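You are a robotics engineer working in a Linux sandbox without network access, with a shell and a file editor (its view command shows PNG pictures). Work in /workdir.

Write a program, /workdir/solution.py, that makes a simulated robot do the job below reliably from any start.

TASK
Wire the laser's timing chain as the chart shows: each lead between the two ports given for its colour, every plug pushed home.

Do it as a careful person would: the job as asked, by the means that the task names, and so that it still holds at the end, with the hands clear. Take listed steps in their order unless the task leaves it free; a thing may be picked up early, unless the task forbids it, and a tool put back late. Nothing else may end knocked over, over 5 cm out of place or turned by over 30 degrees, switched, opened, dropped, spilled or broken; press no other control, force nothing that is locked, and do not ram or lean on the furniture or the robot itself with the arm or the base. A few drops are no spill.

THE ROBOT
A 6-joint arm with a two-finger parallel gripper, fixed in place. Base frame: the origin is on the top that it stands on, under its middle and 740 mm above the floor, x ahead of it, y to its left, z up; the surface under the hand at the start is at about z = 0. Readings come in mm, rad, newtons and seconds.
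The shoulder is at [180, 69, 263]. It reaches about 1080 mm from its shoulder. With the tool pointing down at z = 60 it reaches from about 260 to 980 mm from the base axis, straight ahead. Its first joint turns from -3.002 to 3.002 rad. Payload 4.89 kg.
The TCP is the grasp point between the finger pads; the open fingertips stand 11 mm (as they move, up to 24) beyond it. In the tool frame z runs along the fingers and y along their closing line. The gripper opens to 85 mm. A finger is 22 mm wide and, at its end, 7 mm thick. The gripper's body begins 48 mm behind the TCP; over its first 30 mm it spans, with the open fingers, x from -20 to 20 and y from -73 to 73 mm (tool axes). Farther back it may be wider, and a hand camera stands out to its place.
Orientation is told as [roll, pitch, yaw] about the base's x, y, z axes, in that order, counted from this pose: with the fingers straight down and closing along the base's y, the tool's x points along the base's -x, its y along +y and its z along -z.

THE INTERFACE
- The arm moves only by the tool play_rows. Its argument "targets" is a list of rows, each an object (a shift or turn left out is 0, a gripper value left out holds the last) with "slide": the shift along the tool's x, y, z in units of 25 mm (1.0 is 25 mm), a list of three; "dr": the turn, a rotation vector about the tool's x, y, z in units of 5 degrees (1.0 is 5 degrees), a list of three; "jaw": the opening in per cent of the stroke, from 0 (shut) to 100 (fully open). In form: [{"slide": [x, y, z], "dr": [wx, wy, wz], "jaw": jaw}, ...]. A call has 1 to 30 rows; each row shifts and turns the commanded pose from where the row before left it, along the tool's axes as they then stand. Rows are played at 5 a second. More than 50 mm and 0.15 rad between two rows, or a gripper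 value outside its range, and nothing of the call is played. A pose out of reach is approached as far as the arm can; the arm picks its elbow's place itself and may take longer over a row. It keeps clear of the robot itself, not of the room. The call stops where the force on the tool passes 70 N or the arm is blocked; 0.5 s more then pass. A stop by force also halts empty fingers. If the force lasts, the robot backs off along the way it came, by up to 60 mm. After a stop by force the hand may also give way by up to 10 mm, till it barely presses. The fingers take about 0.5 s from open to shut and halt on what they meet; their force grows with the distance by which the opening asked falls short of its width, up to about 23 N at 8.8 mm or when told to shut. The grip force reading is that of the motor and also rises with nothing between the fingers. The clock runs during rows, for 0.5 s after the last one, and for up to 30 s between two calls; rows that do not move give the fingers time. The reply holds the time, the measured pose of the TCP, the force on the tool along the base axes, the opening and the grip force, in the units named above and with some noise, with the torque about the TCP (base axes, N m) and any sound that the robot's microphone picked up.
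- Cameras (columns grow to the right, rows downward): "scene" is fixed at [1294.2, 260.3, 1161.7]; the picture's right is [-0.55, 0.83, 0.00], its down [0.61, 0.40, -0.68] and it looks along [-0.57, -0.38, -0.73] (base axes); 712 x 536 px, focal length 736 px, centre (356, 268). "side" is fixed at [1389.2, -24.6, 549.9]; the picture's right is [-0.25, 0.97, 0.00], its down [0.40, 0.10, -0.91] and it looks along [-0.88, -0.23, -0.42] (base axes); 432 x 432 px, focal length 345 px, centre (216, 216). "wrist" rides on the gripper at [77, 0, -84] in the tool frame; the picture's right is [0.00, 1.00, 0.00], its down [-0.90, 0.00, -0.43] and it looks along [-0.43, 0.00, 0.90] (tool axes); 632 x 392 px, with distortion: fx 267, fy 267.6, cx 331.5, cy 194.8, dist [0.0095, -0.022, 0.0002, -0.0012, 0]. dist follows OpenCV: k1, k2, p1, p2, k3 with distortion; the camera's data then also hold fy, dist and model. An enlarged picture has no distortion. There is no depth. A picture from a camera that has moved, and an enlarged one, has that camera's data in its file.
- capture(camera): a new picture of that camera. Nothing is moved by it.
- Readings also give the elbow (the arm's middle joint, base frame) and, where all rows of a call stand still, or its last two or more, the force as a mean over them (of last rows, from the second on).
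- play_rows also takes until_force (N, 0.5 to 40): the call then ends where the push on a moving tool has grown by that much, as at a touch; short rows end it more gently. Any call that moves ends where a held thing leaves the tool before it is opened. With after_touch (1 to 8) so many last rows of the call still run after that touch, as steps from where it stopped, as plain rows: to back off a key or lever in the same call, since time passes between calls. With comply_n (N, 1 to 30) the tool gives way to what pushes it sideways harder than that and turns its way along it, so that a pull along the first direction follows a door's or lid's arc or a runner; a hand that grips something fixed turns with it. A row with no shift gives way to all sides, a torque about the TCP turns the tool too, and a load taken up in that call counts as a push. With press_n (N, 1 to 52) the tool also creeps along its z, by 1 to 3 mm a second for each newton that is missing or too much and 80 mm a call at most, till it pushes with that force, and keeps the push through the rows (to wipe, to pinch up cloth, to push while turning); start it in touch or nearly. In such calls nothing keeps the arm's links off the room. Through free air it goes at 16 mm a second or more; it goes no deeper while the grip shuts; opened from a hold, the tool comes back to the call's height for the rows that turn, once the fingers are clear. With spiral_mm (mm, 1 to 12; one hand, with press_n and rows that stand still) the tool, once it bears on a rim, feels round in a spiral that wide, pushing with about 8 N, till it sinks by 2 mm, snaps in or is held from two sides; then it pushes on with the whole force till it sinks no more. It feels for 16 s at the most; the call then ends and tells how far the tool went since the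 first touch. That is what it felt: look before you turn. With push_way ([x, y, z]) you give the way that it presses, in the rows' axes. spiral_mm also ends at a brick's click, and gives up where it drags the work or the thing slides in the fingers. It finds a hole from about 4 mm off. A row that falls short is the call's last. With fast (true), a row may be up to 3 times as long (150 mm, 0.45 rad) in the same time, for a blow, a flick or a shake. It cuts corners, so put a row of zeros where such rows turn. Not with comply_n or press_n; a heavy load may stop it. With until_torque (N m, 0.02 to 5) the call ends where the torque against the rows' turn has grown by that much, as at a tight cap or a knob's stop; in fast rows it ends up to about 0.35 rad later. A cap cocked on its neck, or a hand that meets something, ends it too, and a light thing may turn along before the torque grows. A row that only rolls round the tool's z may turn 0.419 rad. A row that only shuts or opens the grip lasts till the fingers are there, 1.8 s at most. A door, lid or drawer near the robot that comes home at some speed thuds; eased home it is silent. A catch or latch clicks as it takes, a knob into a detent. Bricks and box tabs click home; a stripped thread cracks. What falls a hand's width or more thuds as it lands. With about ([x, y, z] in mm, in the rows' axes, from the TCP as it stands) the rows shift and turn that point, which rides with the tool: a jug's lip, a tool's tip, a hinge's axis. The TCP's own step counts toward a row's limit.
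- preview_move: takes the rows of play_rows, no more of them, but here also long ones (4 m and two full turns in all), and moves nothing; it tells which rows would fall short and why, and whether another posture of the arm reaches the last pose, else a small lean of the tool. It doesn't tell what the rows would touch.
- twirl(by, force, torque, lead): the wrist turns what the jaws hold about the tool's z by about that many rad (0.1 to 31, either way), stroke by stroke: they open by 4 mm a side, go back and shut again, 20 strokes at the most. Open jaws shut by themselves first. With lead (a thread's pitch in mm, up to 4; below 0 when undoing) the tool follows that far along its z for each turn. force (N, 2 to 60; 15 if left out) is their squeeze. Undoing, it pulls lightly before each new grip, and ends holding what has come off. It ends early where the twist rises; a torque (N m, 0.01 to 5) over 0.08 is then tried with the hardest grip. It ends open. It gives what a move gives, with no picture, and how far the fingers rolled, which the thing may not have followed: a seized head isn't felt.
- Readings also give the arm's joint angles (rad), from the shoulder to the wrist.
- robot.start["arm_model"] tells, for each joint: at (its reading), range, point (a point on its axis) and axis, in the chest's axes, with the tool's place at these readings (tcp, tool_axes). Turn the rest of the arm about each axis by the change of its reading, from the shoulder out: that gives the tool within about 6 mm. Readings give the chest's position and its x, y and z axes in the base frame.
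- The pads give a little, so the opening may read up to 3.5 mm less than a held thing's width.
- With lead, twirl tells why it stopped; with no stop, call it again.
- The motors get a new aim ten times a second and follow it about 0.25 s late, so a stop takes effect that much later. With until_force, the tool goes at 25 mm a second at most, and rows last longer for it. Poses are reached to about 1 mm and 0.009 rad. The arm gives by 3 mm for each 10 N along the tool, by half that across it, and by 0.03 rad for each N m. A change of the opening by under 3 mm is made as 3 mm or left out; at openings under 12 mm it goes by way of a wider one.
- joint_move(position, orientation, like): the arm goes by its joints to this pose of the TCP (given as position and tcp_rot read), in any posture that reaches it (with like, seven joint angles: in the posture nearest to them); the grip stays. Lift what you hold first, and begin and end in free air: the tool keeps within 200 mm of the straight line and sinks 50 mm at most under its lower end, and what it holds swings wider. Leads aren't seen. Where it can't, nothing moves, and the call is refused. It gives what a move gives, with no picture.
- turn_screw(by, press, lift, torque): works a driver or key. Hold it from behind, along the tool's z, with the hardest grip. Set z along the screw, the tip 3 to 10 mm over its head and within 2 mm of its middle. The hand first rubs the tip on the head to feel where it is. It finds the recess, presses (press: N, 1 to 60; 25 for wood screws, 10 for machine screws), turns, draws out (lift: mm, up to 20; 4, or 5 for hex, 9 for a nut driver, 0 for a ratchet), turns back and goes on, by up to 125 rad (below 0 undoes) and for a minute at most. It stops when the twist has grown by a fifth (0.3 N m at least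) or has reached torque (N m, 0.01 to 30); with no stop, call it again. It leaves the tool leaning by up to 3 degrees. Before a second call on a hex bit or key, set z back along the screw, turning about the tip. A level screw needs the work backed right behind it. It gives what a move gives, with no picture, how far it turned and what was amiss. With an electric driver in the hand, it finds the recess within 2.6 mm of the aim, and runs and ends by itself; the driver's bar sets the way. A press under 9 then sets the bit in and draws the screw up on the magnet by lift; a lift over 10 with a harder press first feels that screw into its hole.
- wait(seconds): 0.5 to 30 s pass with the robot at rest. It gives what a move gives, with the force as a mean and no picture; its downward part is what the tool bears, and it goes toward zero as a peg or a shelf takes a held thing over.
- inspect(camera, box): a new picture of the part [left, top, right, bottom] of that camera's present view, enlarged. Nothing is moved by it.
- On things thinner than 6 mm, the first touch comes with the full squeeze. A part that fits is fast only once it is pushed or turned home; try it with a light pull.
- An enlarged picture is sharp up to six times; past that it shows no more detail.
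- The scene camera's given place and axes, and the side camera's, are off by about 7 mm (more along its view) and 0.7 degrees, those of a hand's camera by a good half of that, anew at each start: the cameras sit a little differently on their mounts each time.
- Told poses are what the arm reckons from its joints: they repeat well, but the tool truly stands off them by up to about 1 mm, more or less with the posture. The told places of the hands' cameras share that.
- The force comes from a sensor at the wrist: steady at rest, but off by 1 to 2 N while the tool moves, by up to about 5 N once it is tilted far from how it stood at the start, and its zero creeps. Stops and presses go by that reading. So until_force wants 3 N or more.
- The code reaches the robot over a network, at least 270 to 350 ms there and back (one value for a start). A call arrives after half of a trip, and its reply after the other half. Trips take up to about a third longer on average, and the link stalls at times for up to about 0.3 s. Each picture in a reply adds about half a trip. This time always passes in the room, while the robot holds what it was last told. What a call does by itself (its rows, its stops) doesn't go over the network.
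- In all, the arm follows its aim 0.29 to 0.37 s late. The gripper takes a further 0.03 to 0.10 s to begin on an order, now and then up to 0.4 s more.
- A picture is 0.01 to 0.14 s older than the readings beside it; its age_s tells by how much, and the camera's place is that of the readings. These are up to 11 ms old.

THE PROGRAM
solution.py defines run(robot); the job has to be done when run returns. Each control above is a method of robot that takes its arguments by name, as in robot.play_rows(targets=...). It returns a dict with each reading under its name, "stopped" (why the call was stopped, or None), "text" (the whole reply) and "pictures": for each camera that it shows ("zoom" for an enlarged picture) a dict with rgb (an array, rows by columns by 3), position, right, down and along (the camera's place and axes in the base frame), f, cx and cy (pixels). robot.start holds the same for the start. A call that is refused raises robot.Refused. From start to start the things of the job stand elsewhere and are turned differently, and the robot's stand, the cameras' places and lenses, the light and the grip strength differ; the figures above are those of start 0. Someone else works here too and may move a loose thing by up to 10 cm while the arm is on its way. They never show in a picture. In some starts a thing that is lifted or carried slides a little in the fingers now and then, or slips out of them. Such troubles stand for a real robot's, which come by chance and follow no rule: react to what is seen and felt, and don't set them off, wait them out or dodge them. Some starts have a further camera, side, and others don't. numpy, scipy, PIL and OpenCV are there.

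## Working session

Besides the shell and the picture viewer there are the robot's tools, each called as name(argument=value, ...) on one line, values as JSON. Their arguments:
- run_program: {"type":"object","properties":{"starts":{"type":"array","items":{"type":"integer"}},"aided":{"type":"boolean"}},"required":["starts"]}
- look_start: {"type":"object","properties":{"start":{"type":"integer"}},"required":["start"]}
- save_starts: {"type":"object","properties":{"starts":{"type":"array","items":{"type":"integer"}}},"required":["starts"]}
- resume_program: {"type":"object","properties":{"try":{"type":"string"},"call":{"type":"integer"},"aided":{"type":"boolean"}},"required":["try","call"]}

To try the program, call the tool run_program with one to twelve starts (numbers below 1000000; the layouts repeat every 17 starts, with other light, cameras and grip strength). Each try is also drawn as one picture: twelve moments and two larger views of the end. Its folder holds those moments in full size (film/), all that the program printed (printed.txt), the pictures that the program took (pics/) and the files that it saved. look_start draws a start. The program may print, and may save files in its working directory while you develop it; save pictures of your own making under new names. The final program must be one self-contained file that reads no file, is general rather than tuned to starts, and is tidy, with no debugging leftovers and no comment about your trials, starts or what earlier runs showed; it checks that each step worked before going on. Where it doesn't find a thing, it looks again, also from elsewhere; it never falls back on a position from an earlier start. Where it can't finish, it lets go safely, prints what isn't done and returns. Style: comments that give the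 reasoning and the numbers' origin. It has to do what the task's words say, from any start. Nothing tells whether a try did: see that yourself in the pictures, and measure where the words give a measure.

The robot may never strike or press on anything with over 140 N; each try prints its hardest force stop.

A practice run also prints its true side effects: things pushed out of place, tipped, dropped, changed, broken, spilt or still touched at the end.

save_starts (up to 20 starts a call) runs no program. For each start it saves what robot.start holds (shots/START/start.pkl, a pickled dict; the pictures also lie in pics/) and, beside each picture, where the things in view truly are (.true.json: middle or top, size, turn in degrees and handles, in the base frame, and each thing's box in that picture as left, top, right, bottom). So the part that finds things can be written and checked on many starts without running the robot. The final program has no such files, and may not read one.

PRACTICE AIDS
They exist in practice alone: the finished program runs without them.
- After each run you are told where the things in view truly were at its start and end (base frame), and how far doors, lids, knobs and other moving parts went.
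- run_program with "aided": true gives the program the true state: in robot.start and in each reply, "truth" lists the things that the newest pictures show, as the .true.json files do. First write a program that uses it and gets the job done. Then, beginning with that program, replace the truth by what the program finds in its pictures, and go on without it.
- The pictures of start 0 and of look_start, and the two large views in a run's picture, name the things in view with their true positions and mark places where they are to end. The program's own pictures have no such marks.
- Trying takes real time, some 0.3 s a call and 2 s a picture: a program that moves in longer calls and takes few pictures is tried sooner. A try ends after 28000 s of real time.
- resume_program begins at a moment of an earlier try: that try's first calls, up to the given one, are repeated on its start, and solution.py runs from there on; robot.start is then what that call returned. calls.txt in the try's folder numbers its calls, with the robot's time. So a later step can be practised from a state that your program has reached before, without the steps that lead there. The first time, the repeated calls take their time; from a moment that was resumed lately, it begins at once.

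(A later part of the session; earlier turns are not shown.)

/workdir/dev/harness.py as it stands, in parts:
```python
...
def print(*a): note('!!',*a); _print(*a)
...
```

```bash
cd /workdir; sed -n 1490,1800p solution.py
```

```text
            covered = plug.view and lying_across(plug, plug.at(hold.span))
            if not covered and self.crowding(pose, opening, tip, plug.axis, PLUG_RADIUS) < 0.018 \
                    and self.docking_cost(port, hold) < math.inf and self.can_come_down(pose, opening):
                yield cost, hold, pose, opening

    def can_come_down(self, pose, opening):
        return all(pose.apart(other) > 6 for other in self.missed) \
            and self.arm.is_clear([pose.moved(UP * up) for up in (0, 20, 40, 60)], 3.5, 2, opening)

    def setbacks(self, plug):
        """How often this plug couldn't be taken as it lies."""
        return sum(other.colour == plug.colour and math.dist(other.tip, plug.tip) < 6 for other in self.awkward)

    def burying(self, colour, plugs):
        """Over how many of these plugs this lead would arch when it is wired; those close to a panel count double."""
        places = np.reshape([(plug.middle - self.bench.port(port)) @ self.bench.panel(port).axes.T
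                             for port in self.open_ports(colour) for plug in plugs if plug.colour != colour], (-1, 3))
        return sum(((np.abs(places[:, 0]) < 45) & (places[:, 1] < n)).sum() for n in (70, 130))

    def choose(self):
        """The plug to take next and its port, or None if no wanted plug is known."""
        options = []
        for plug in self.loose:
            mates = [other for other in self.loose if other.colour == plug.colour and other is not plug]
            # A lead that lies on this one would be dragged along, so it comes first, unless it would then bury this one.
            covered = any(len(self.open_ports(colour)) == 2 and not self.burying(colour, [plug] + mates)
                          for other in [plug] + mates for colour in other.under)
            for port in self.open_ports(plug.colour):
                grasp, place = not self.setbacks(plug) and next(self.grasps(plug, port), None), self.bench.port(port)
                # Plugs near the panels come first, as wired leads would cover them; a begun lead is finished.
                cost = (self.bench.distance(plug.tip, 500) + 0.2 * math.dist(plug.tip, place)
                        - 900 * any(other in self.bench.filled for other in CHART[plug.colour])
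                        + (15 * grasp[0] if grasp else 200) + 250 * covered + 110 * self.burying(plug.colour, self.loose)
                        + 60 * (self.setbacks(plug) + max(self.failures[plug.colour] - 2, 0)))
                for mate in mates:
                    # A lead is a springy hairpin. Unless the move opens it, it drives the other plug under this one.
                    side = np.cross(UP, plug.axis + mate.axis + 1e-3)
                    opening = (place - mate.tip) @ unit(side) * np.sign((plug.middle - mate.middle) @ side)
                    cost += np.clip(90 - opening, 0, 200) * (math.dist(plug.tip, mate.tip) < 130)
                options.append((cost, plug, port))
        return min(options, key=lambda option: option[0])[1:] if options else None

    # ---- taking plugs

    def measure(self, plug, poses, opening):
        """Look at a loose plug from two sides of these poses, ending above it; returns its exact place."""
        arm, views = self.arm, []
        for shifts in ((50, -50, 30, -30), (0,)):
            goals = [pose.moved(UP * 60 + level(pose.heading + math.pi / 2) * shift) for pose in poses for shift in shifts]
            if arm.travel(goals, clearance=3.5, jaw=opening):
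                views.append(arm.look([around(plug.at(5), 14), around(plug.at(50), 14)]))
        if not views:
            return plug
        # The plug may be propped up on cables, or have been found the wrong way round.
        pixel = plug.view.project(plug.middle)
        best = None
        for height, way in ((0, 1), (0, -1), (5, 1), (10, 1), (16, 1), (24, 1)):
            middle = plug.view.at_height(pixel, PLUG_RADIUS + height)
            guess = replace(plug, tip=middle + way * (plug.tip - plug.middle), axis=way * plug.axis)
            fitted = fit_plug(guess, views, self.cast, np.array([4, 3, 1.0 + height / 4, deg(6), deg(3 + height)]))
            if best is None or fitted.score.sum() > best.score.sum():
                best = fitted
            if best.score[:4].min() > 0.7:
                break
        if best.score[:4].mean() < 0.55:
            raise Mishap("the plug is not where it was seen")
        return best

    def take(self, pose, opening, play, widths):
        """Come down on a thing, at most `play` short of this pose, and shut the fingers on it; returns where."""
        arm = self.arm
        way = arm.way_to(pose.moved(UP * 40), then=[pose])
        self.missed.append(pose)
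        if not way or not arm.move(way, jaw=opening):
            raise Mishap("the hand can't get there")
        self.recent, self.spots = [], []
        if not arm.move([pose], until_force=SNAG) and arm.now.place[2] > pose.place[2] + play:
            raise Mishap("the fingers came down on something")
        arm.shut(widest=2 * PLUG_RADIUS + 2)  # a plug that is squeezed together with a cable springs out
        if not widths[0] < arm.width < widths[1]:
            raise (NoPlug if 2 < arm.width < min(widths[0], 4) else Mishap)(f"the fingers shut to {arm.width} mm")
        self.missed.pop()
        pose = arm.now
        # The fingers may bear on the bench, and the end of that pressure would be felt as a pull on the lead.
        arm.move([pose.moved(4 * UP)])
        return pose

    def pick(self, plug, port):
        """Take a loose plug for this port; False if the hand can't get at it."""
        arm = self.arm
        first = [] if self.setbacks(plug) else list(itertools.islice(self.grasps(plug, port), 3))
        self.awkward.append(plug)
        if not first:
            return False
        exact = self.measure(plug, [pose for _, _, pose, _ in first], first[0][3])
        hopeless = set()
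        for _, hold, pose, opening in itertools.islice(self.grasps(exact, port), 40):
            above = pose.moved(UP * 55)
            if hold in hopeless or not arm.way_to(above, then=[pose]):
                continue
            if not self.way_in(port, hold.plug(plug.colour), [above], slack=0):
                hopeless.add(hold)
                continue
            # The pads centre the plug and line it up; the rest of its place in the hand stays as it lay.
            lying = exact.in_tool(self.take(pose, opening, hold.sink - 1.3, (11.0, 14.5)))
            axis = unit(lying.axis * [1, 0, 1])
            arm.held = Plug(plug.colour, lying.at(31.0) * [1, 0, 1] + 31.0 * axis, axis)
            self.awkward.pop()
            return True
        return False

    def pinches(self, plug):
        """Ways to take a plug anyhow, by its barrel or its cable, the best first: (pose, opening, skew, radius)."""
        options = []
        # Close to its port the lead's wired end hangs in the air, where the fingers would shut on it instead.
        wired = [self.seated(port).at(np.array([0.0, 140.0])) * [1, 1, 0]
                 for port in CHART[plug.colour] if port in self.bench.filled]
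        spots = [(plug.at(31.0), plug.axis, PLUG_RADIUS, PLUG_RADIUS - sink) for sink in (DEEP, SHALLOW) if plug.is_seen]
        spots += [(*spot, CABLE_RADIUS, 0.7) for spot in plug.cable[1:]]
        for (index, (place, direction, radius, height)), flip, skew, tilt in itertools.product(
                enumerate(spots), (0, 180), (0, 25, -25, 50, -50), (0, 15, 30)):
            # Askew to a cable, the hand can lean away from a panel that it runs along.
            pose = Pose(place, math.atan2(direction[1], direction[0]) + deg(flip + skew), deg(tilt))
            pose = pose.putting(CORNER, place * [1, 1, 0] + UP * height - (5 if tilt else 11) * level(pose.heading))
            opening = opening_for(radius, skew)
            if opening < 45:
                cost = (index + abs(skew) / 8 + tilt / 10 + flip / 180
                        + 250 * self.crowding(pose, opening, place, direction, radius)
                        + sum(5 for other in self.missed if math.dist(pose.place, other.place) < 20)
                        + sum(10 for ends in wired if from_line(place, *ends) < 40))
                options.append((cost, pose, opening, skew, radius))
        return (option[1:] for option in sorted(options, key=lambda option: option[0]) if self.can_come_down(*option[1:3]))

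    def clearings(self, plug, port, bend):
        """Swings about the bend that bring a plug into the open, the best first: (angle, how much nearer, the plug then).

        A leg that is only drawn back springs forward again. Swung aside about the bend, it stays.
        """
        fixed = [self.bench.port(other) for other in CHART[plug.colour] if other in self.bench.filled]
        earlier = [other.tip for other in self.awkward if other.colour == plug.colour]
        options = []
        for angle, nearer in grid([-100, -75, -55, -40, -28, -18, 18, 28, 40, 55, 75, 100], [0, 40, -70, -150, -230]):
            moved = swung(Pose(plug.tip + nearer * unit(bend - plug.tip), plug.heading), bend, deg(angle))
            laid = Plug(plug.colour, moved.place, level(moved.heading))
            u, n, _ = self.bench.row.to_local(laid.tip)
            # These bounds keep the plug on the free part of the bench, before the row.
            if -400 < u < 400 and 70 < n < 420 and all(math.dist(laid.tip, place) < 0.77 * LEAD_LENGTH for place in fixed):
                grasp = posing(HOLDS[0].plug(plug.colour), laid.tip, laid.heading)
                room = min(self.bench.distance(laid.middle), self.arm.leeway([grasp, grasp.moved(UP * 60)]).min() + 100, 140)
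                opening = min([math.dist(laid.tip, place) for place in fixed] + [200])
                cost = (abs(abs(angle) - 35) / 25 + abs(nearer) / 40 - room / 25 - opening / 50 + 30 * self.clutter(laid.middle)
                        + math.dist(laid.tip, self.bench.port(port)) / 300
                        + sum(2 for tip in earlier if math.dist(tip, laid.tip) < 50))
                options.append((cost, deg(angle), nearer, laid))
        return [option[1:] for option in sorted(options, key=lambda option: option[0])]

    def layings(self, plug, port):
        """Ways to lay a plug down in the open, the best first: (a pinch, the way on from there)."""
        arm = self.arm
        end, direction = plug.cable[-1] if plug.cable else (plug.at(BOOT_END), plug.axis)
        bend = end - direction * (LEG - BOOT_END - 10 * len(plug.cable))
        clearings, pinches = self.clearings(plug, port, bend), list(itertools.islice(self.pinches(plug), 20))
        # Clearings from where the plug can go straight to its port come first.
        direct = (clearing for clearing in clearings[:36] if any(self.grasps(clearing[2], port)))
        for some in (itertools.islice(direct, 5), itertools.islice(direct, 5), clearings[:10]) if pinches else ():
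            # The hand turns along with the cable, or less where the last joint would come to its end.
            for share, pinch, (angle, nearer, _) in itertools.product((1, 0.5, 0), pinches, some):
                pose, opening, skew, _ = pinch
                back, turn = unit((bend - pose.place) * [1, 1, 0]), share * (angle - deg(skew))
                goal = swung(pose.moved(nearer * back + 2 * UP, heading=turn - angle), bend, angle)
                # If there is room, draw the plug out from under what lies on it; then lift it over the other leads.
                drawn = pose.moved(50 * back + 5 * UP)
                drawn = drawn if plug.under and self.can_come_down(drawn, opening) else pose.moved(15 * UP)
                start, lifted, above = arm.unwound([pose, drawn.moved(45 * UP), goal.moved(55 * UP)])
                if abs(above.heading - start.heading - turn) < 1 and self.can_come_down(goal, opening) \
                        and (way := arm.route(lifted, above)):
                    yield pinch, [drawn, lifted] + way + [goal]

    def lay_out(self, plug, port):
        """Take a plug that can't go to its port as it lies, and lay it down in the open."""
        arm = self.arm
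        plug.cable = max([plug.cable] + [trace_cable(plug, view, self.cast) for view in self.recent], key=len)
        for (pose, opening, skew, radius), way in itertools.islice(self.layings(plug, port), 60):
            if arm.way_to(pose.moved(UP * 40), then=[pose] + way):
                self.take(pose, opening, radius + 0.4 - pose.to_base(CORNER)[2], (radius / 2, 2 * radius + 2.5))
                done = arm.feel_along(way, SNAG)
                moved = plug.in_tool(pose.moved(0, heading=-deg(skew))).in_base(arm.now)
                self.loose = [moved if other is plug else other for other in self.loose]
                if not done:
                    self.missed.append(pose)
                    raise Mishap("the lead is caught")
                return self.let_go()
        self.awkward += [plug] * 4  # so that any other plug is tried before this one is again
        raise OutOfReach("neither the plug nor its cable can be reached")

    def take_seated(self, port, out):
        """Take hold of the plug that stands so far out of this port. Returns its way out of there, or None."""
        arm = self.arm
        for hold in HOLDS:
            held = hold.plug(COLOURS[port])
            for _, (*way_in, home) in itertools.islice(self.docks(port, held), 1):
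                pose = self.at_port(port, held, home.roll, (0, out - PIN_END, 0))
                off = pose.moved(-22 * pose.axes[:, 2])
                way = arm.is_clear([off], 2.5) and arm.way_to(off, then=[pose, home])
                if way and arm.move(way, jaw=OPEN + 3) and arm.move([pose], until_force=SNAG):
                    arm.shut()
                    if arm.width < 11:
                        return self.let_go()
                    arm.held = held
                    return way_in[::-1]
        return None

    def draw_out(self, port):
        """Unplug a lead whose other end is lost or out of reach, and draw it into the open by the plug from this port."""
        arm, place = self.arm, self.bench.port(port)
        self.bench.filled.remove(port)
        way_out = self.take_seated(port, 0.0)
        if not way_out:
            return self.bench.filled.add(port)
        self.recent, self.spots = [], []
        self.loose = [plug for plug in self.loose if plug.colour != COLOURS[port]]
        if arm.move(way_out, until_force=FIRM):
            # The farther the plug goes, the more of the lead comes after it.
            spots = sorted(self.bench.row.to_base(grid([-250, 0, 250], [280], [80])), key=lambda spot: -math.dist(spot, place))
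            goals = [Pose(spot, math.atan2(*(spot - place)[1::-1]) + deg(aside), arm.now.tilt)
                     for spot in spots for aside in (0, 40, -40)]
            ways = (arm.way_to(goal) for goal in goals if arm.is_clear([goal], 15, 15))
            arm.feel_along(next(filter(None, ways), [arm.now]), SNAG)
        self.put_down()

    def let_go(self):
        """Open the fingers and draw them off."""
        arm = self.arm
        opening = max(OPEN, arm.width + 6 * (arm.reading["gripper_force"] > 5))
        arm.grip(opening)
        arm.held = None
        now, along = arm.now, self.bench.row.axes[0]
        back, off = -level(now.heading), now.moved(-22 * now.axes[:, 2])
        ways = [[off, off.moved(shift)] for shift in (40 * UP + 10 * back, 40 * UP, 15 * UP + 60 * along)]
        ways += [[now.moved(60 * UP)], [off], [now.moved(-12 * now.axes[:, 2])]]
        clearance, leeway = min(arm.clearance([now], opening)[0] - 1, 3), min(arm.leeway([now])[0] - 4, 0)
        for way in ways:
            if arm.is_clear(steps_along(now, way, 15.0, 1.0), clearance, leeway, opening) and arm.reaches(way):
                arm.move(way, step=15)
                return

    def put_down(self):
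        """Lower whatever the fingers hold onto the bench, away from the panels, and let go."""
        arm, axes = self.arm, self.bench.row.axes
        now = arm.now
        if arm.width > 1 and arm.reading["gripper_force"] > 5 and now.to_base(CORNER)[2] > 15:
            out = max(130 - self.bench.row.to_local(now.place)[1], 0)
            for u, n in ((0, out), (100, out), (200, out), (0, 0)):
                over = replace(now, roll=0.0).moved([u, n, 0] @ axes)
                down = over.moved(UP * (5 - over.to_base(CORNER)[2]))
                way = arm.is_clear([over, down], 4) and arm.way_to(over, then=[down])
                if way:
                    if not arm.feel_along(way + [down], SNAG) and arm.now.apart(down) < 20:
                        arm.move([arm.now.moved(3 * UP)])  # the fingers aren't to open while they bear on something
                    break
        self.let_go()

    # ---- plugging in

    def carry(self, port, *shifts):
        """Bring the held plug to just before its port, beginning with the first of these shifts that will do."""
        arm = self.arm
        way = next(filter(None, (self.way_in(port, arm.held, [arm.now.moved(shift)], slack=5) for shift in shifts)), None)
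        if not way:
            raise Mishap("the port can't be reached with the plug held so")
        if not arm.feel_along(way, SNAG):
            raise Mishap("the lead is caught" if arm.width > 11 else "the plug slipped out of the fingers")

    def see_held(self):
        """Bring the held plug's place in the hand up to date; returns the picture."""
        arm = self.arm
        if arm.width < 11:
            raise Mishap("the plug slipped out of the fingers")
        view = arm.look(around(arm.now.to_base([-16, 0, 27]), 26))
        seen = fit_held(arm.held, view, self.cast)
        if seen.score < 0.33:
            raise Mishap("the plug has slid out of line in the fingers")
        arm.held = seen
        return view

    def port_offset(self, view, port):
        """How far (u, n, z) this picture shows the port from its surveyed place, going by its neighbours too."""
        bench, panel, offsets = self.bench, self.bench.panel(port), []
        for other, pixel in bench.sight_ports(view, bench.owner[port], 4).items():
            ray = view.ray(pixel)
            seen = view.place - ray * panel.to_local(view.place)[1] / (ray @ panel.axes[1])
            offsets.append((seen - bench.port(other)) @ panel.axes.T)
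        return np.median(offsets + [np.zeros(3)] * (len(offsets) % 2 == 0), axis=0)

    def push(self, port, travel=PIN_END, stuck=12.0, most=26.0):
        """Push the held plug on, step by step. Returns whether the port has it, and the tip's n at the first touch.

        In its port a plug gives by 4 mm while the force grows to 15 N; then it is heard to snap in, and is home within
        2 mm. Beside the port it doesn't give, and is left at the force `stuck`. No push goes on for more than `travel`
        after the first touch, or past the force `most`: the plug is then sliding in the fingers, or about to.
        """
        arm, panel = self.arm, self.bench.panel(port)
        arm.rest()
        zero = arm.force
        depths, forces = [panel.to_local(arm.now.to_base(arm.held.tip))[1]], [0.0]
        touch, snap, gone, roll = None, None, 0.0, arm.now.roll
        tilts = [self.at_port(port, arm.held, roll, (0, depths[0], 0)).tilt]
        while depths[-1] > (touch or 0) - 11 and forces[-1] < most and len(depths) < 34:
            # An instrument may slide from 17 N on, so the steps get shorter toward the end.
            step = 1.7 if forces[-1] < 7 else 1.2 if snap is None or forces[-1] < 12 else 0.7
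            now, aim = arm.now, max(depths[-1] - GIVE * forces[-1] - step, -PIN_END)
```

View /workdir/runs/064_start9018/film.png

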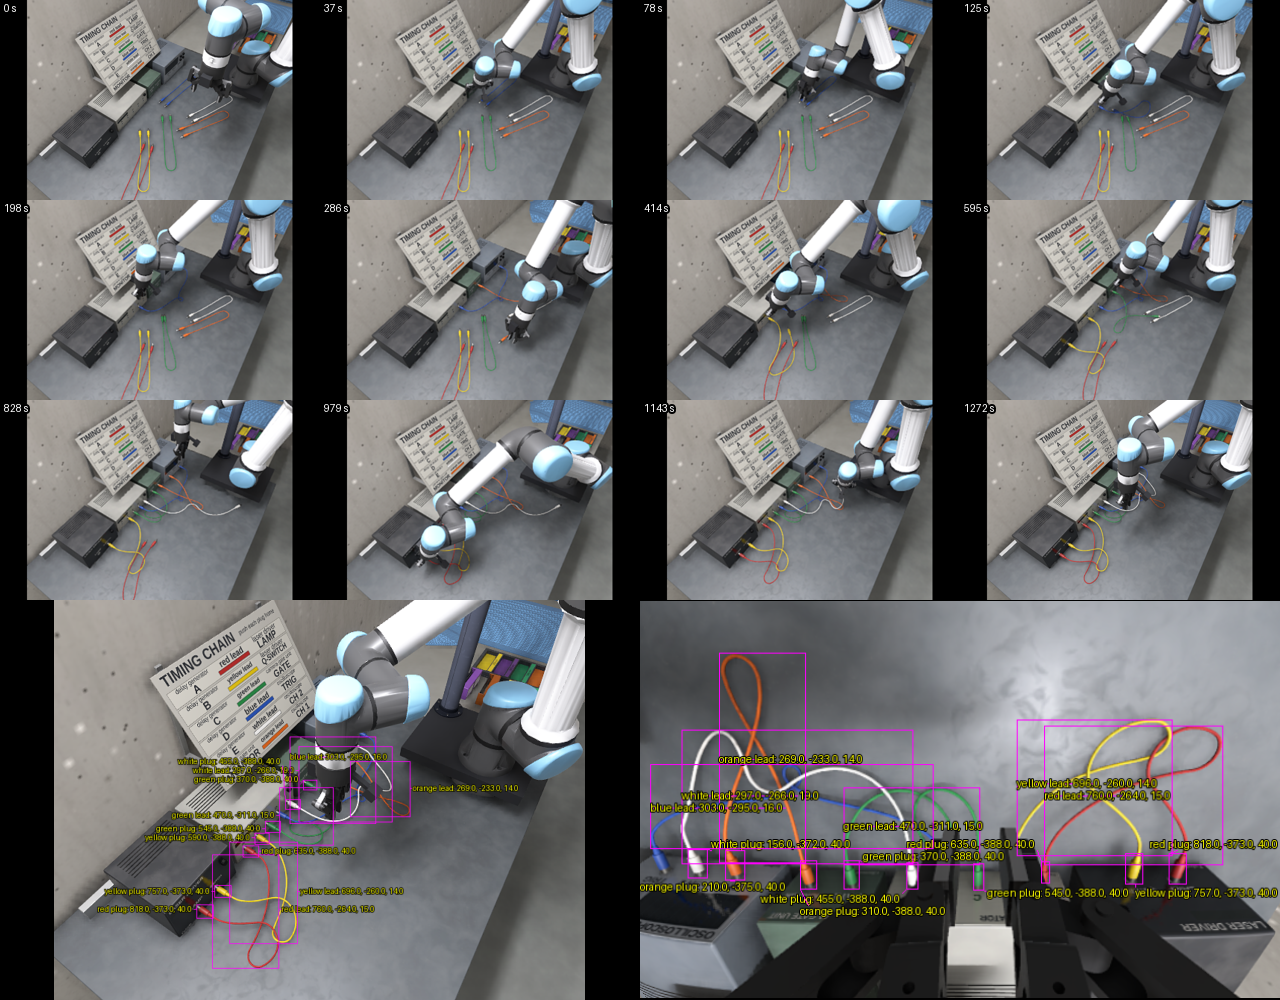

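```bash
cd /workdir; f=runs/064_start9018/calls.txt; wc -l $f; head -5 $f | cut -c1-220; echo; grep -n -i -E "stop|block|short|refus" $f | cut -c1-260 | head -40; echo; awk 'NR>=430 && NR<=560' $f | cut -c1-170
```

```text
708 runs/064_start9018/calls.txt
1 4.1 s play_rows
2 4.5 s inspect
3 5.3 s preview_move
4 7.9 s play_rows
5 8.3 s inspect


430 786.8 s preview_move
431 787.4 s preview_move
432 787.8 s preview_move
433 788.2 s preview_move
434 788.7 s preview_move
435 789.1 s preview_move
436 789.6 s preview_move
437 791.4 s play_rows
438 792.6 s play_rows
439 794.9 s play_rows
440 796.2 s play_rows
441 797.9 s play_rows
442 798.4 s inspect
443 801.3 s play_rows
444 801.7 s inspect
445 804.3 s play_rows
446 804.8 s inspect
447 807.5 s play_rows
448 807.9 s inspect
449 810.8 s play_rows
450 811.3 s inspect
451 814.2 s play_rows
452 814.6 s inspect
453 817.6 s play_rows
454 818.0 s inspect
455 822.2 s play_rows
456 822.6 s inspect
457 827.8 s play_rows
458 828.3 s inspect
459 830.9 s play_rows
460 831.3 s inspect
461 833.1 s preview_move
462 833.6 s preview_move
463 834.0 s preview_move
464 834.5 s preview_move
465 835.0 s preview_move
466 835.6 s preview_move
467 837.4 s play_rows
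468 838.6 s play_rows
469 840.8 s play_rows
470 842.1 s play_rows
471 843.6 s play_rows
472 844.0 s inspect
473 847.0 s play_rows
474 847.5 s inspect
475 850.0 s play_rows
476 850.5 s inspect
477 853.1 s play_rows
478 853.5 s inspect
479 856.6 s play_rows
480 857.0 s inspect
481 859.7 s play_rows
482 860.1 s inspect
483 863.0 s play_rows
484 863.4 s inspect
485 867.7 s play_rows
486 868.1 s inspect
487 873.2 s play_rows
488 873.8 s inspect
489 876.8 s play_rows
490 877.1 s inspect
491 879.0 s preview_move
492 879.6 s preview_move
493 880.2 s preview_move
494 880.8 s preview_move
495 881.3 s preview_move
496 881.8 s preview_move
497 883.7 s play_rows
498 885.0 s play_rows
499 887.2 s play_rows
500 890.7 s play_rows
501 891.1 s inspect
502 895.1 s play_rows
503 895.5 s inspect
504 897.1 s play_rows
505 897.6 s inspect
506 899.0 s play_rows
507 901.6 s play_rows
508 903.1 s play_rows
509 904.5 s play_rows
510 905.7 s play_rows
511 913.3 s play_rows
512 913.8 s inspect
513 916.0 s play_rows
514 917.4 s wait
515 919.1 s play_rows
516 920.7 s play_rows
517 922.3 s play_rows
518 923.9 s play_rows
519 925.5 s play_rows
520 927.1 s play_rows
521 928.7 s play_rows
522 930.3 s play_rows
523 931.9 s play_rows
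524 933.5 s play_rows
525 935.1 s play_rows
526 936.7 s play_rows
527 938.3 s play_rows
528 940.0 s play_rows
529 941.2 s play_rows
530 942.9 s play_rows
531 945.2 s play_rows
532 945.7 s inspect
533 948.4 s play_rows
534 948.9 s inspect
535 952.1 s play_rows
536 952.6 s inspect
537 954.3 s play_rows
538 954.6 s inspect
539 956.1 s play_rows
540 958.7 s play_rows
541 960.1 s play_rows
542 962.1 s play_rows
543 963.3 s play_rows
544 978.5 s play_rows
545 979.0 s inspect
546 981.1 s play_rows
547 982.5 s wait
548 984.1 s play_rows
549 985.7 s play_rows
550 987.3 s play_rows
551 989.0 s play_rows
552 990.6 s play_rows
553 992.3 s play_rows
554 993.8 s play_rows
555 995.4 s play_rows
556 997.0 s play_rows
557 998.6 s play_rows
558 1000.2 s play_rows
559 1001.9 s play_rows
560 1003.5 s play_rows
```

```bash
cd /workdir; grep -n "^class \|    def " solution.py | sed -n '60,140p'; n=$(grep -n "    def move" solution.py | head -1 | cut -d: -f1); sed -n "$((n-30)),$((n+150))p" solution.py
```

```text
706:    def _play(self, steps, jaw=None, **options):
719:    def move(self, way, step=45.0, **options):
725:    def feel_along(self, way, limit):
739:    def grip(self, opening):
742:    def shut(self, widest=STROKE):
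751:    def rest(self):
755:    def travel(self, goals, clearance=15.0, **how):
765:    def viewpoint(self, target, heading, elevation, distance, drop=0.0):
774:    def viewpoints(self, target, heading, elevation, distance, drop=0.0):
780:    def look(self, points=None):
804:    def sway(self, view):
835:class Plug:
844:    def at(self, back):
849:    def is_seen(self):
853:    def middle(self):
857:    def heading(self):
861:    def pitch(self):
864:    def in_tool(self, pose):
867:    def in_base(self, pose):
1015:    def placed(x):
1037:        def misses(x):
1053:    def circle(back, radius, angles, further, wider):
1078:    def frames(x):
1084:    def pixels(x, points):
1124:class Unfinished(Exception):
1163:    def sight(ports, aside, elevation, distance):
1226:class Mishap(Exception):
1230:class NoPlug(Mishap):
1234:class OutOfReach(Mishap):
1239:class Hold:
1246:    def cost(self):
1251:    def span(self):
1255:    def plug(self, colour):
1301:class Job:
1302:    def __init__(self, arm, bench):
1320:    def look_down(self, spot, elevation=85):
1348:    def is_loose(self, plug):
1356:    def lost_end(self, colour):
1377:    def seated(self, port, out=0.0):
1382:    def view_of(self, points):
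1386:    def clutter(self, place):
1392:    def crowding(self, pose, opening, place, direction, radius):
1413:    def room(self, poses):
1417:    def at_port(self, port, held, roll, place):
1426:    def docks(self, port, held, slack=0.0):
1442:    def docking_cost(self, port, hold):
1449:    def are_neighbours(self, port, other):
1452:    def way_in(self, port, held, via, slack):
1460:    def plan_order(self):
1462:        def cost(port, filled):
1476:    def wanted(self, port):
1479:    def open_ports(self, colour):
1484:    def grasps(self, plug, port):
1495:    def can_come_down(self, pose, opening):
1499:    def setbacks(self, plug):
1503:    def burying(self, colour, plugs):
1509:    def choose(self):
1534:    def measure(self, plug, poses, opening):
1558:    def take(self, pose, opening, play, widths):
1577:    def pick(self, plug, port):
1601:    def pinches(self, plug):
1623:    def clearings(self, plug, port, bend):
1646:    def layings(self, plug, port):
1668:    def lay_out(self, plug, port):
1685:    def take_seated(self, port, out):
1702:    def draw_out(self, port):
1720:    def let_go(self):
1736:    def put_down(self):
1754:    def carry(self, port, *shifts):
1763:    def see_held(self):
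1775:    def port_offset(self, view, port):
1784:    def push(self, port, travel=PIN_END, stuck=12.0, most=26.0):
1824:    def plug_in(self, port):
1851:    def stands_out(self, port):
1865:    def check(self, port, limit, from_here=False):
1879:    def tend(self, port, limit, from_here=False):
1899:    def connect(self, plug, port):
1924:    def wire(self):
1970:    def run(self):
1985:    def withdraw(self):
HUBS = ((-130, 150, 130), (0, 170, 130), (150, 170, 130))  # places (u, n, z) before the row where the hand has room to turn


@dataclass(frozen=True)
class Pose:
    """A pose of the TCP. The camera is at the hand's back, and `heading` is the level way to its front.

    `tilt` swings the fingers forward from straight down; `roll` then turns the hand about the heading.
    """
    place: np.ndarray
    heading: float
    tilt: float = 0.0
    roll: float = 0.0

    @staticmethod
    def of(place, axes):
        heading, roll, pitch = Rotation.from_matrix(axes @ TOOL_DOWN).as_euler("ZXY")
        return Pose(np.array(place, float), heading, -pitch, roll)

    @cached_property
    def axes(self):
        """The tool's axes as columns."""
        return tool_axes([self])[0]

    def to_base(self, tool_points):
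        return self.place + np.asarray(tool_points) @ self.axes.T

    def to_tool(self, points):
        return (np.asarray(points) - self.place) @ self.axes

    def moved(self, shift, heading=0.0, tilt=0.0, roll=0.0):
        return Pose(self.place + shift, self.heading + heading, self.tilt + tilt, self.roll + roll)

    def putting(self, tool_point, at):
        """The same attitude, placed so that this point of the tool comes to lie there."""
        return replace(self, place=at - self.axes @ tool_point)

    def turn_to(self, other):
        return math.hypot(other.heading - self.heading, other.tilt - self.tilt) + abs(other.roll - self.roll)

    def apart(self, other):
        """A distance between poses, in which a turn counts by how far it takes the camera."""
        return math.dist(self.place, other.place) + 100 * self.turn_to(other)

    def toward(self, other, share):
        return self.moved((other.place - self.place) * share, (other.heading - self.heading) * share,
                          (other.tilt - self.tilt) * share, (other.roll - self.roll) * share)


def tool_axes(poses):
    return Rotation.from_euler("ZXY", [(pose.heading, pose.roll, -pose.tilt) for pose in poses]).as_matrix() @ TOOL_DOWN


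def steps_along(start, way, step, turn):
    """Poses along the way, at most so far and so much turned from one another."""
    steps = []
    for a, b in zip([start] + way, way):
        count = max(1, math.ceil(math.dist(a.place, b.place) / step), math.ceil(a.turn_to(b) / turn))
        steps += [a.toward(b, (i + 1) / count) for i in range(count)]
    return steps


def rows_for(start, steps):
    return [{"slide": (a.to_tool(b.place) / 25).tolist(),
             "dr": (Rotation.from_matrix(a.axes.T @ b.axes).as_rotvec() / deg(5)).tolist()}
            for a, b in zip([start] + steps, steps)]


def box_points(xs, ys, zs):
    """Points about 6 mm apart on the surface of a box."""
    points = grid(*(np.linspace(a, b, 2 + int(abs(b - a) / 6)) for a, b in (xs, ys, zs)))
    return points[((points == points.min(0)) | (points == points.max(0))).any(1)]


@cache
def hand_points(opening):
    """The hand's outline in the tool frame, for openings up to 45 mm, measured on pictures and by light touches."""
    y = opening / 2
    finger = np.concatenate([
        box_points((-11, 11), (y, y + FINGER_THICKNESS), (-13, FINGER_END)),  # pad
        box_points((-7, 7), (y + FINGER_THICKNESS, y + 13), (-13, 17)),       # its back
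        box_points((-15, 15), (y, y + 18), (-38, -13)),                       # lower knuckle
        box_points((-20, 20), (0, y + 14), (-88, -38)),                       # inner link
        box_points((-14, 14), (y + 18, y + 35), (-45, -19)),                  # outer link, in three steps
        box_points((-14, 14), (y + 18, 56 + y / 3), (-80, -45)),
        box_points((-14, 14), (56, 65 + y / 3), (-80, -71)),
    ])
    angle, z = grid(np.linspace(0, math.tau, 32), np.linspace(-200, -100, 11)).T
    return np.concatenate([finger, finger * [1, -1, 1],
                           np.column_stack([40 * np.cos(angle), 40 * np.sin(angle), z]),  # body
                           box_points((-52.3, -32), (-18, 18), (-123, -83)),              # box at the front
                           box_points((64, 98), (-15, 15), (-118, -82))])                 # camera


class Links:
    """Where the arm's joints are, with the elbow up, in each of these poses."""

    def __init__(self, arm, poses):
        self.places, self.axes = np.array([pose.place for pose in poses]), tool_axes(poses)
        along, closing = self.axes[..., 2], self.axes[..., 1]
        self.wrist = self.places - along * arm.tool_length  # where the last two axes cross
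        x, y, _ = (self.wrist - arm.pivot).T
        self.swing = np.arctan2(y, x) - np.arcsin(np.minimum(134 / np.maximum(np.hypot(x, y), 1), 1))
        self.side = np.column_stack([-np.sin(self.swing), np.cos(self.swing), 0 * x])  # the shoulder's axis
        inward = unit(np.cross(self.side, along))
        zero = np.cross(along, inward)
        self.twist = np.arctan2(dot(np.cross(zero, closing), along), dot(zero, closing))  # the last joint's angle
        self.fifth = self.wrist + 100 * inward
        self.fourth = self.fifth - 127 * self.side
        self.shoulder = arm.pivot + 7 * self.side
        self.span = np.linalg.norm(self.fourth - self.shoulder, axis=1)
        lift = np.arccos(np.clip((UPPER_ARM ** 2 + self.span ** 2 - FOREARM ** 2) / (2 * UPPER_ARM * self.span), -1, 1))
        out = unit(self.fourth - self.shoulder)
        self.elbow = self.shoulder + UPPER_ARM * (np.cos(lift) * out.T + np.sin(lift) * np.cross(out, self.side).T).T

    def to_base(self, tool_points):
        """An array of poses by points by coordinates."""
        return self.places[:, None] + np.asarray(tool_points, float) @ self.axes.transpose(0, 2, 1)


def between(start, end, count):
    return np.linspace(start, end, count, axis=1)


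class Arm:
    """Moves the arm by poses, and takes the hand camera's pictures."""

    def __init__(self, robot):
        self.robot = robot
        self.reading = robot.start
        model = robot.start["arm_model"]
        points, axes = np.array(model["point"]), np.array(model["axis"])
        self.pivot = points[0] + robot.start["chest position"]
        self.tool_length = math.dist(points[5] + axes[5] * ((points[6] - points[5]) @ axes[5]), model["tcp"])
        self.twist_limit = model["range"][6][1] - deg(2)
        self.wide = View(robot.start["pictures"]["wrist"])
        self.camera_place = self.now.to_tool(self.wide.told_place)
        self.camera_axes = self.wide.told_axes @ self.now.axes
        self.camera_error = np.zeros(6)
        self.bench = None
        self.held = None  # the plug between the fingers, in the tool frame

    @property
    def now(self):
        axes = Rotation.from_euler("xyz", self.reading["tcp_rot"]).as_matrix() @ TOOL_DOWN
        return self.unwound([Pose.of(self.reading["position"], axes)])[0]

    @property
    def force(self):
        return np.array(self.reading.get("mean force", self.reading["ft_force"]), float)

    @property
    def width(self):
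        return self.reading["grip_width"]

    def unwound(self, poses):
        """The poses with their headings counted so that going evenly between them keeps the last joint in range."""
        links = Links(self, poses)
        return [replace(pose, heading=heading + wrap(pose.heading - heading))
                for pose, heading in zip(poses, links.swing - links.twist)]

    # ---- what is in the way

    def clearance(self, poses, opening=OPEN, enough=20.0, load=None):
        """How far the hand, the wrist and a plug `load` stay from everything but loose leads, in each pose."""
        links, hand = Links(self, poses), hand_points(round(opening))
        if load is not None:
            hand = np.concatenate([hand, load.at(np.array([0.0, BOOT_END]))])
        points = links.to_base(hand)
        # The wrist's housings, as balls of 55 mm radius.
        balls = np.concatenate([between(links.wrist, links.fifth, 3),
                                between(links.fifth, links.fourth - 13 * links.side, 3)], 1)
        return np.min([self.bench.distance(points, enough).min(1),
                       points[:, hand[:, 2] < -13, 2].min(1),  # only the pads may come near the bench top
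                       np.minimum(self.bench.distance(balls, enough + 55), balls[..., 2]).min(1) - 55], 0)

    def leeway(self, poses):
        """How far the arm stays from where it would meet itself or a joint's end, in each pose."""
        links = Links(self, poses)
        elbow, fourth = links.elbow - 21 * links.side, links.fourth - 21 * links.side
        parts = {"forearm": between(elbow, fourth, 12),
```

```bash
cd /workdir; sed -n 612,832p solution.py; sed -n 1895,2005p solution.py
```

```text
                       points[:, hand[:, 2] < -13, 2].min(1),  # only the pads may come near the bench top
                       np.minimum(self.bench.distance(balls, enough + 55), balls[..., 2]).min(1) - 55], 0)

    def leeway(self, poses):
        """How far the arm stays from where it would meet itself or a joint's end, in each pose."""
        links = Links(self, poses)
        elbow, fourth = links.elbow - 21 * links.side, links.fourth - 21 * links.side
        parts = {"forearm": between(elbow, fourth, 12),
                 "first wrist": between(links.fourth - 10 * links.side, links.fifth - 5 * links.side, 5),
                 "second wrist": between(links.fifth + 0.09 * (links.wrist - links.fifth), links.wrist, 4),
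                 "hand": links.to_base(grid([0], [0], np.linspace(-20, 137, 5) - self.tool_length)),
                 "knuckles": links.to_base(grid([0], [-46, 0, 46], [-46, -86])),
                 "camera": links.to_base([[77, 0, -100]]),
                 "fingers": links.to_base(grid([0], [-20, 20], [10]))}
        bodies = [(from_line, (links.shoulder + 130 * links.side)[:, None], (links.elbow + 130 * links.side)[:, None]),
                  (from_line, elbow[:, None], fourth[:, None]),
                  (from_line, self.pivot * [1, 1, 0], self.pivot - 12 * UP),
                  (from_line, MAST, MAST + 1500 * UP),
                  (from_box, *PLATE)]
        gaps = [distance(parts[name], *body).min(1) - least for name, leasts in KEPT_APART.items()
                for (distance, *body), least in zip(bodies, leasts) if least]
        return np.min(gaps + [UPPER_ARM + FOREARM - 15 - links.span, 150 * (self.twist_limit - np.abs(links.twist))], 0)

    def is_clear(self, poses, clearance, leeway=0.0, opening=OPEN):
        return self.leeway(poses).min() >= leeway and self.clearance(poses, opening, clearance + 1).min() >= clearance

    def reaches(self, way):
        """Whether the arm can follow this way. Where that is a near thing, the robot is asked."""
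        start, way = self.now, self.unwound(way)
        if self.leeway(steps_along(start, way, 15.0, 0.1)).min() > 12:
            return True
        for coarse in (1, 1.5, 2.5, 5, 10):  # a preview takes 30 rows at most
            steps = steps_along(start, way, 40 * coarse, 0.2 * coarse)
            if len(steps) <= 30:
                break
        try:
            return not self.robot.preview_move(targets=rows_for(start, steps)).get("would fall short")
        except self.robot.Refused:
            return False

    def route(self, start, goal, caution=5.0):
        """A way between two poses that keeps 12 mm off things and `caution` off the arm's limits; or None."""
        start, goal = self.unwound([start, goal])
        opening = min(max(self.width, OPEN), 45)

        def room(poses):
            return np.minimum(self.clearance(poses, opening, load=self.held), self.leeway(poses) + 12 - caution)

        # Either end may be in a tight place; from there the margin has to grow by and by.
        ends = list(zip((start, goal), room([start, goal]) - 1.5))

        def spare(poses):
            return room(poses) - [min(12, *(at_end + 0.05 * pose.apart(end) for end, at_end in ends)) for pose in poses]

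        def mend(a, b, depth):
            """Go straight, or else round the worst place of the straight way."""
            steps = steps_along(a, [b], 12.0, 0.08)
            spares = spare(steps)
            if spares.min() >= 0:
                return [b]
            for spread in (0.5, 1.2, 3)[:3 * depth]:
                trials = self.unwound([steps[spares.argmin()].moved(nudge[:3], *nudge[3:]) for nudge in spread * NUDGES])
                trials = list(itertools.compress(trials, spare(trials) >= 5 * spread))
                via = min(trials, key=lambda pose: a.apart(pose) + pose.apart(b), default=None)
                first = via and mend(a, via, depth - 1)
                second = first and mend(via, b, depth - 1)
                if second:
                    return first + second
            return None

        def by_hubs():
            """Ways that do the turning over the open bench."""
            hubs = [replace(start.toward(goal, share), place=self.bench.row.to_base(place), roll=0.0)
                    for place in HUBS for share in (0.5, 1, 0)]
            for hub in sorted(self.unwound(hubs), key=lambda hub: start.apart(hub) + hub.apart(goal))[:6]:
                first = mend(start, hub, 2)
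                second = first and mend(hub, goal, 2)
                yield second and first + second

        return mend(start, goal, 3) or next(filter(None, by_hubs()), None)

    def way_to(self, goal, via=(), then=()):
        """A way by the poses `via` to the goal, from where the arm can go on by `then`; or None."""
        via = list(via)
        for caution in (5.0, 12.0):
            way = self.route(via[-1] if via else self.now, goal, caution)
            if not way:
                break
            if self.reaches(via + way + list(then)):
                return via + way
        return None

    # ---- moving

    def _play(self, steps, jaw=None, **options):
        start = self.now
        while steps:
            part, steps = steps[:30], steps[30:]
            rows = rows_for(start, part)
            if jaw is not None:
                rows[0]["jaw"] = 100 * jaw / STROKE
            self.reading = self.robot.play_rows(targets=rows, **options)
            if self.reading["stopped"] or "short" in self.reading["text"]:
                return False
            start = part[-1]
        return True

    def move(self, way, step=45.0, **options):
        """Go through these poses, `step` mm a row; True if nothing stopped the arm."""
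        # The arm lags by 0.3 s and would cut the corners, so it stands still for a row at each.
        way = [pose for pose in self.unwound(way) for _ in range(2)][:-1]
        return self._play(steps_along(self.now, way, step, 0.14), **options)

    def feel_along(self, way, limit):
        """Go through these poses unless something holds the hand back by `limit`; True if it got to the end."""
        steps = steps_along(self.now, self.unwound(way), 20.0, 0.14)
        while True:
            start, width = self.now, self.width
            if self._play(steps, until_force=limit):
                return True
            # The sensor's zero wanders as the hand tilts. Such a stop doesn't come again at once, a real one does.
            now = self.now
            if not self.reading["stopped"] or start.apart(now) < 12 or self.width < width - 2:
                return False
            nearest = int(np.argmin([now.apart(pose) for pose in steps]))
            steps = steps_along(now, steps[min(nearest + 1, len(steps) - 1):], 25.0, 0.145)

    def grip(self, opening):
        self.reading = self.robot.play_rows(targets=[{"jaw": 100 * opening / STROKE}])

    def shut(self, widest=STROKE):
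        """Shut the fingers, and squeeze unless they meet something wider than this.

        At full speed they may jump a plug with a hard knock, so they pause just under its width.
        """
        self.grip(2 * PLUG_RADIUS - 1)
        if self.width < widest:
            self.grip(0)

    def rest(self):
        """Stand still for a moment; the force then read is a mean."""
        self.reading = self.robot.wait(seconds=0.5)

    def travel(self, goals, clearance=15.0, **how):
        """Go to the first of these poses that is clear and in reach; True if the arm got there."""
        for goal in goals:
            way = self.way_to(goal) if self.is_clear([goal], clearance, 3) else None
            if way:
                return self.move(way, **how)
        return False

    # ---- looking

    def viewpoint(self, target, heading, elevation, distance, drop=0.0):
        """The pose that looks at the target along this heading, so steeply down and from so far.

        The target then lies by `drop` off the picture's middle, away from the fingers.
        """
        steepness = math.atan2(self.camera_axes[2, 2], -self.camera_axes[2, 0])
        sight = level(heading) * math.cos(elevation) - UP * math.sin(elevation)
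        return Pose(target, heading, steepness - elevation + drop).putting(self.camera_place, target - sight * distance)

    def viewpoints(self, target, heading, elevation, distance, drop=0.0):
        """That viewpoint, and then others less and less like it, for where it is out of reach."""
        changes = grid([0, -15, 15, -30, -45, -60], [0, 7, -7, -14], [0, 30, 70], [0, -10, 10])
        for aside, steeper, farther, lower in changes[np.argsort(np.abs(changes) @ [1 / 15, 1 / 7, 1 / 30, 1 / 10])]:
            yield self.viewpoint(target, heading + deg(aside), elevation + deg(steeper), distance + farther, drop + deg(lower))

    def look(self, points=None):
        """A picture of the hand camera, enlarged to these points if any are given, with the TCP's pose as `pose`."""
        box = None
        if points is not None:
            now = self.now
            self.wide.told_axes, self.wide.told_place = self.camera_axes @ now.axes.T, now.to_base(self.camera_place)
            self.wide.correct(self.camera_error)
            pixels, size = self.wide.project(np.reshape(points, (-1, 3))), np.array(self.wide.rgb.shape[1::-1])
            pixels = np.clip(pixels, 0, size)
            # Keep the picture's own proportions; enlarging more than six times shows nothing more.
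            half = size * min(max((np.ptp(pixels, axis=0) / size).max(), 1 / 6), 1) / 2
            middle = np.clip((pixels.min(0) + pixels.max(0)) / 2, half, size - half)
            if half[0] < 0.4 * size[0]:
                box = [round(v) for v in (*(middle - half), *(middle + half))]
        if box:
            picture = self.robot.inspect(camera="wrist", box=box)["pictures"]["zoom"]
        else:
            picture = self.robot.capture(camera="wrist")["pictures"]["wrist"]
        view = View(picture, self.camera_error)
        axes = view.told_axes.T @ self.camera_axes
        view.pose = Pose.of(view.told_place - axes @ self.camera_place, axes)
        view.sway = self.sway(view)
        return view

    def sway(self, view):
        """What an error in each joint's angle, from the second to the fifth, adds to the camera's error in this view."""
        links = Links(self, [view.pose])
        points = np.concatenate([links.shoulder, links.elbow, links.fourth, links.fifth])
        axes = np.concatenate([links.side] * 3 + [unit(links.wrist - links.fifth)])
        return np.hstack([-axes @ view.told_axes.T, np.cross(axes, view.place - points) @ view.told_axes.T])


# -------------------------------------------------------------------------------------------------- plugs

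# The leads' hues against the grey bench, as angles in the plane of `chroma`. They scatter by 5 degrees.
HUES = {"red": deg(2), "orange": deg(29), "yellow": deg(56), "green": deg(135), "blue": deg(-141)}


def chroma(rgb):
    """Colour without lightness, as complex numbers. It is made of logarithms, so a cast only adds a constant."""
    red, green, blue = np.moveaxis(np.log(np.asarray(rgb, np.float32) + 12), -1, 0)
    return red - (green + blue) / 2 + 0.866j * (green - blue)


def ink(rgb, colour, cast):
    """How strongly each pixel has a lead's colour: about 0.5 to 1 on it. For white it is the lightness."""
    tint = chroma(rgb) - cast
    if colour == "white":
        return (np.log(rgb.mean(-1) + 12) - 1.5 * np.maximum(np.abs(tint) - 0.12, 0)).astype(np.float32)
    tint = tint * np.exp(-1j * HUES[colour])
    tolerance = deg(30 if colour in ("green", "blue") else 14)  # red, orange and yellow are 27 degrees apart
    return (np.abs(tint) * np.exp(-(np.angle(tint) / tolerance) ** 4)).astype(np.float32)

        elif out > HOME:
            self.proud.add(port)
        return first <= limit

    def connect(self, plug, port):
        if not self.pick(plug, port):
            self.failures[plug.colour] += 0.5
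            return self.lay_out(plug, port)
        self.loose.remove(plug)
        self.carry(port, 55 * UP, 35 * UP)
        try:
            self.plug_in(port)
        except Mishap:
            # The fingers may have slid off a plug that the port holds.
            self.put_down()
            if self.check(port, HOME) in (None, math.inf):
                raise
        else:
            self.let_go()
        self.bench.filled.add(port)
        self.tend(port, HOME, from_here=True)
        if port not in self.bench.filled:
            raise Mishap("the plug doesn't stay in its port")
        # A finished lead gets a good look, as its plugs are easier to get at before their neighbours are in.
        for end in CHART[plug.colour] if self.bench.filled.issuperset(CHART[plug.colour]) else ():
            self.tend(end, SNUG)
            if end not in self.bench.filled:
                raise Mishap(f"its plug has come out of {end}")

    def wire(self):
        """Fill the ports that can be filled."""
        row = self.bench.row
        lookouts = [(row.to_base([u, n, 0]), elevation) for u, n, elevation in LOOKOUTS]
        unsearched = list(lookouts)
        while any(map(self.open_ports, CHART)):
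            choice = self.choose()
            # A begun lead's other plug is sought at once, before more leads lie on it.
            missing = [colour for colour in CHART if len(self.open_ports(colour)) in ((1,) if choice else (1, 2))
                       and all(plug.colour != colour for plug in self.loose)]
            if missing and unsearched:
                self.look_down(*unsearched.pop(0))
                continue
            if stand_ins := list(filter(None, map(self.lost_end, missing))):
                self.loose += stand_ins
                self.awkward += stand_ins
                continue
            if begun := [port for colour in missing for port in set(CHART[colour]) & self.bench.filled]:
                print(f"{COLOURS[begun[0]]} lead: its loose end is not found")
                self.failures[COLOURS[begun[0]]] += 3
                self.draw_out(begun[0])
                unsearched = [(self.arm.now.place, 85)] + lookouts
                continue
            if not choice:
                return
            plug, port = choice
            stale = plug.view not in self.recent
            if stale or all(math.dist(plug.at(70.0), spot) > 100 for spot in self.spots):
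                self.look_down(plug.at(70.0))
                self.loose = [other for other in self.loose if not (stale and other is plug)]
                continue
            unsearched = list(lookouts)
            try:
                self.connect(plug, port)
            except Mishap as mishap:
                print(f"{plug.colour} lead to {port}: {mishap}")
                self.failures[plug.colour] += 1
                if isinstance(mishap, NoPlug):
                    self.phantoms.append(plug)
                    self.loose = [other for other in self.loose if other is not plug]
                self.recent, self.spots = [], []
                self.put_down()
                for other in set(CHART[plug.colour]) & self.bench.filled if isinstance(mishap, OutOfReach) else ():
                    self.draw_out(other)
                unsearched.insert(0, (self.arm.now.place, 85))

    def run(self):
        self.arm.grip(OPEN)
        for u, n, elevation in LOOKOUTS[:4]:
            self.look_down(self.bench.row.to_base([u, n, 0]), elevation)
        self.plan_order()
        # Work on one lead may draw another's plug out, so all are looked at again until none has needed a hand.
        for limit in (SNUG, SNUG, HOME, HOME):
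            self.wire()
            sound = all([self.tend(port, limit) for port in self.bench.owner if port in self.bench.filled])
            if sound and self.bench.filled.issuperset(self.waits):
                return
            # A lead that was given up has been moved by every try, and so have the others: it gets a fresh chance.
            self.failures = dict.fromkeys(CHART, 0)
            self.awkward, self.phantoms, self.missed, self.recent, self.spots = [], [], [], [], []

    def withdraw(self):
        """Take the hand up over the open bench."""
        row = self.bench.row
        self.arm.travel(Pose(row.to_base([u, n, 250]), row.inward) for u, n in ((0, 200), (100, 150), (100, 300)))


def run(robot):
    arm = Arm(robot)
    try:
        job = Job(arm, survey(arm))
    except Unfinished as reason:
        print(f"Not done: no lead is wired, as {reason}.")
        return
    try:
        job.run()
    except robot.Refused as refusal:
        print(f"The robot refused a step: {refusal}")
        job.put_down()
    job.withdraw()
    missing = [port for port in COLOURS if port not in job.bench.filled - job.proud]
    print(f"Not done: no plug is home in {', '.join(missing)}." if missing else "All twelve plugs are home.")
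```

```bash
cd /workdir; cmp solution.py dev/old/final_v39.py && cat > solution.py <<'EOF'
def run(robot):
    print(robot.start["stopped"])
    print(robot.start["text"])
EOF
sed -n 395,442p runs/064_start9018/calls.txt | tr '\n' ';'
```

```text
395 750.2 s play_rows;396 750.7 s inspect;397 753.7 s play_rows;398 754.0 s inspect;399 756.6 s play_rows;400 757.0 s inspect;401 760.2 s play_rows;402 760.5 s inspect;403 764.8 s play_rows;404 765.2 s inspect;405 770.4 s play_rows;406 770.8 s inspect;407 773.5 s play_rows;408 773.9 s inspect;409 776.1 s preview_move;410 776.6 s preview_move;411 777.1 s preview_move;412 777.6 s preview_move;413 778.1 s preview_move;414 778.7 s preview_move;415 779.3 s preview_move;416 779.8 s preview_move;417 780.3 s preview_move;418 780.9 s preview_move;419 781.4 s preview_move;420 781.9 s preview_move;421 782.5 s preview_move;422 783.0 s preview_move;423 783.5 s preview_move;424 784.0 s preview_move;425 784.4 s preview_move;426 784.9 s preview_move;427 785.5 s preview_move;428 786.0 s preview_move;429 786.4 s preview_move;430 786.8 s preview_move;431 787.4 s preview_move;432 787.8 s preview_move;433 788.2 s preview_move;434 788.7 s preview_move;435 789.1 s preview_move;436 789.6 s preview_move;437 791.4 s play_rows;438 792.6 s play_rows;439 794.9 s play_rows;440 796.2 s play_rows;441 797.9 s play_rows;442 798.4 s inspect;
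```

resume_program(try="064_start9018", call=437)

```text
start 9018: the program ran to its end; ended at 792 s after 0 calls; force stops 0; side effects: none; picture: runs/065_start9018/film.png
truly, at the start (base frame, mm): green lead middle [591.0, -154.0, 3.0]; green plug middle [451.0, -231.0, 7.0], turned -43.0 degrees; green plug middle [477.0, -266.0, 7.0], turned 116.0 degrees; white lead middle [243.0, -65.0, 3.0]; white plug middle [395.0, -115.0, 7.0], turned 67.0 degrees; white plug middle [380.0, -149.0, 7.0], turned -152.0 degrees; red lead middle [810.0, -188.0, 3.0]; red plug middle [652.0, -213.0, 7.0], turned 140.0 degrees; red plug middle [664.0, -254.0, 7.0], turned 114.0 degrees; orange lead middle [355.0, -51.0, 3.0]; orange plug middle [503.0, -114.0, 7.0], turned 108.0 degrees; orange plug middle [481.0, -151.0, 7.0], turned 71.0 degrees; yellow lead middle [730.0, -201.0, 3.0]; yellow plug middle [590.0, -277.0, 6.0], turned 127.0 degrees; yellow plug middle [614.0, -312.0, 6.0], turned 129.0 degrees; blue lead middle [220.0, -288.0, 3.0]
truly, at the end (base frame, mm): green lead middle [470.0, -311.0, 15.0]; green plug middle [370.0, -388.0, 40.0], turned 169.0 degrees; green plug middle [545.0, -388.0, 40.0], turned 3.0 degrees; white lead middle [344.0, -155.0, 10.0]; white plug middle [177.0, 44.0, 7.0], turned 63.0 degrees; white plug middle [455.0, -388.0, 40.0], turned -4.0 degrees; red lead middle [790.0, -207.0, 4.0]; red plug middle [622.0, -220.0, 7.0], turned -102.0 degrees; red plug middle [651.0, -258.0, 7.0], turned -84.0 degrees; orange lead middle [277.0, -234.0, 15.0]; orange plug middle [210.0, -375.0, 40.0], turned 174.0 degrees; orange plug middle [310.0, -388.0, 40.0], turned 142.0 degrees; yellow lead middle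 [712.0, -267.0, 15.0]; yellow plug middle [758.0, -373.0, 40.0], turned -22.0 degrees; yellow plug middle [590.0, -388.0, 40.0], turned 177.0 degrees; blue lead middle [303.0, -293.0, 17.0]
None
clock: 791.4
position: [244.3, -70.7, 229.2]
tcp_rot: [0.002, 0.077, -1.571]
ft_force: [0.4, -1.1, 0.3]
ft_torque: [0.11, 0.06, 0.0]
grip_width: 21.6
gripper_force: 0.0
joint angles: [-1.166, -0.904, 0.0, 2.599, 1.623, 1.539, 0.403]
elbow: [-65.2, 310.1, 526.1]
out of reach, approached as far as the arm can: row 1 (row 1: the arm would meet the robot's body; short by 7.0 mm and 0.122 rad)
joints allow a turn about the tool's z of: [0.524, 0.0]
chest position: [0.0, 0.0, 262.9]
chest axes: [[1.0, 0.0, 0.0], [0.0, 1.0, 0.0], [0.0, 0.0, 1.0]]
```

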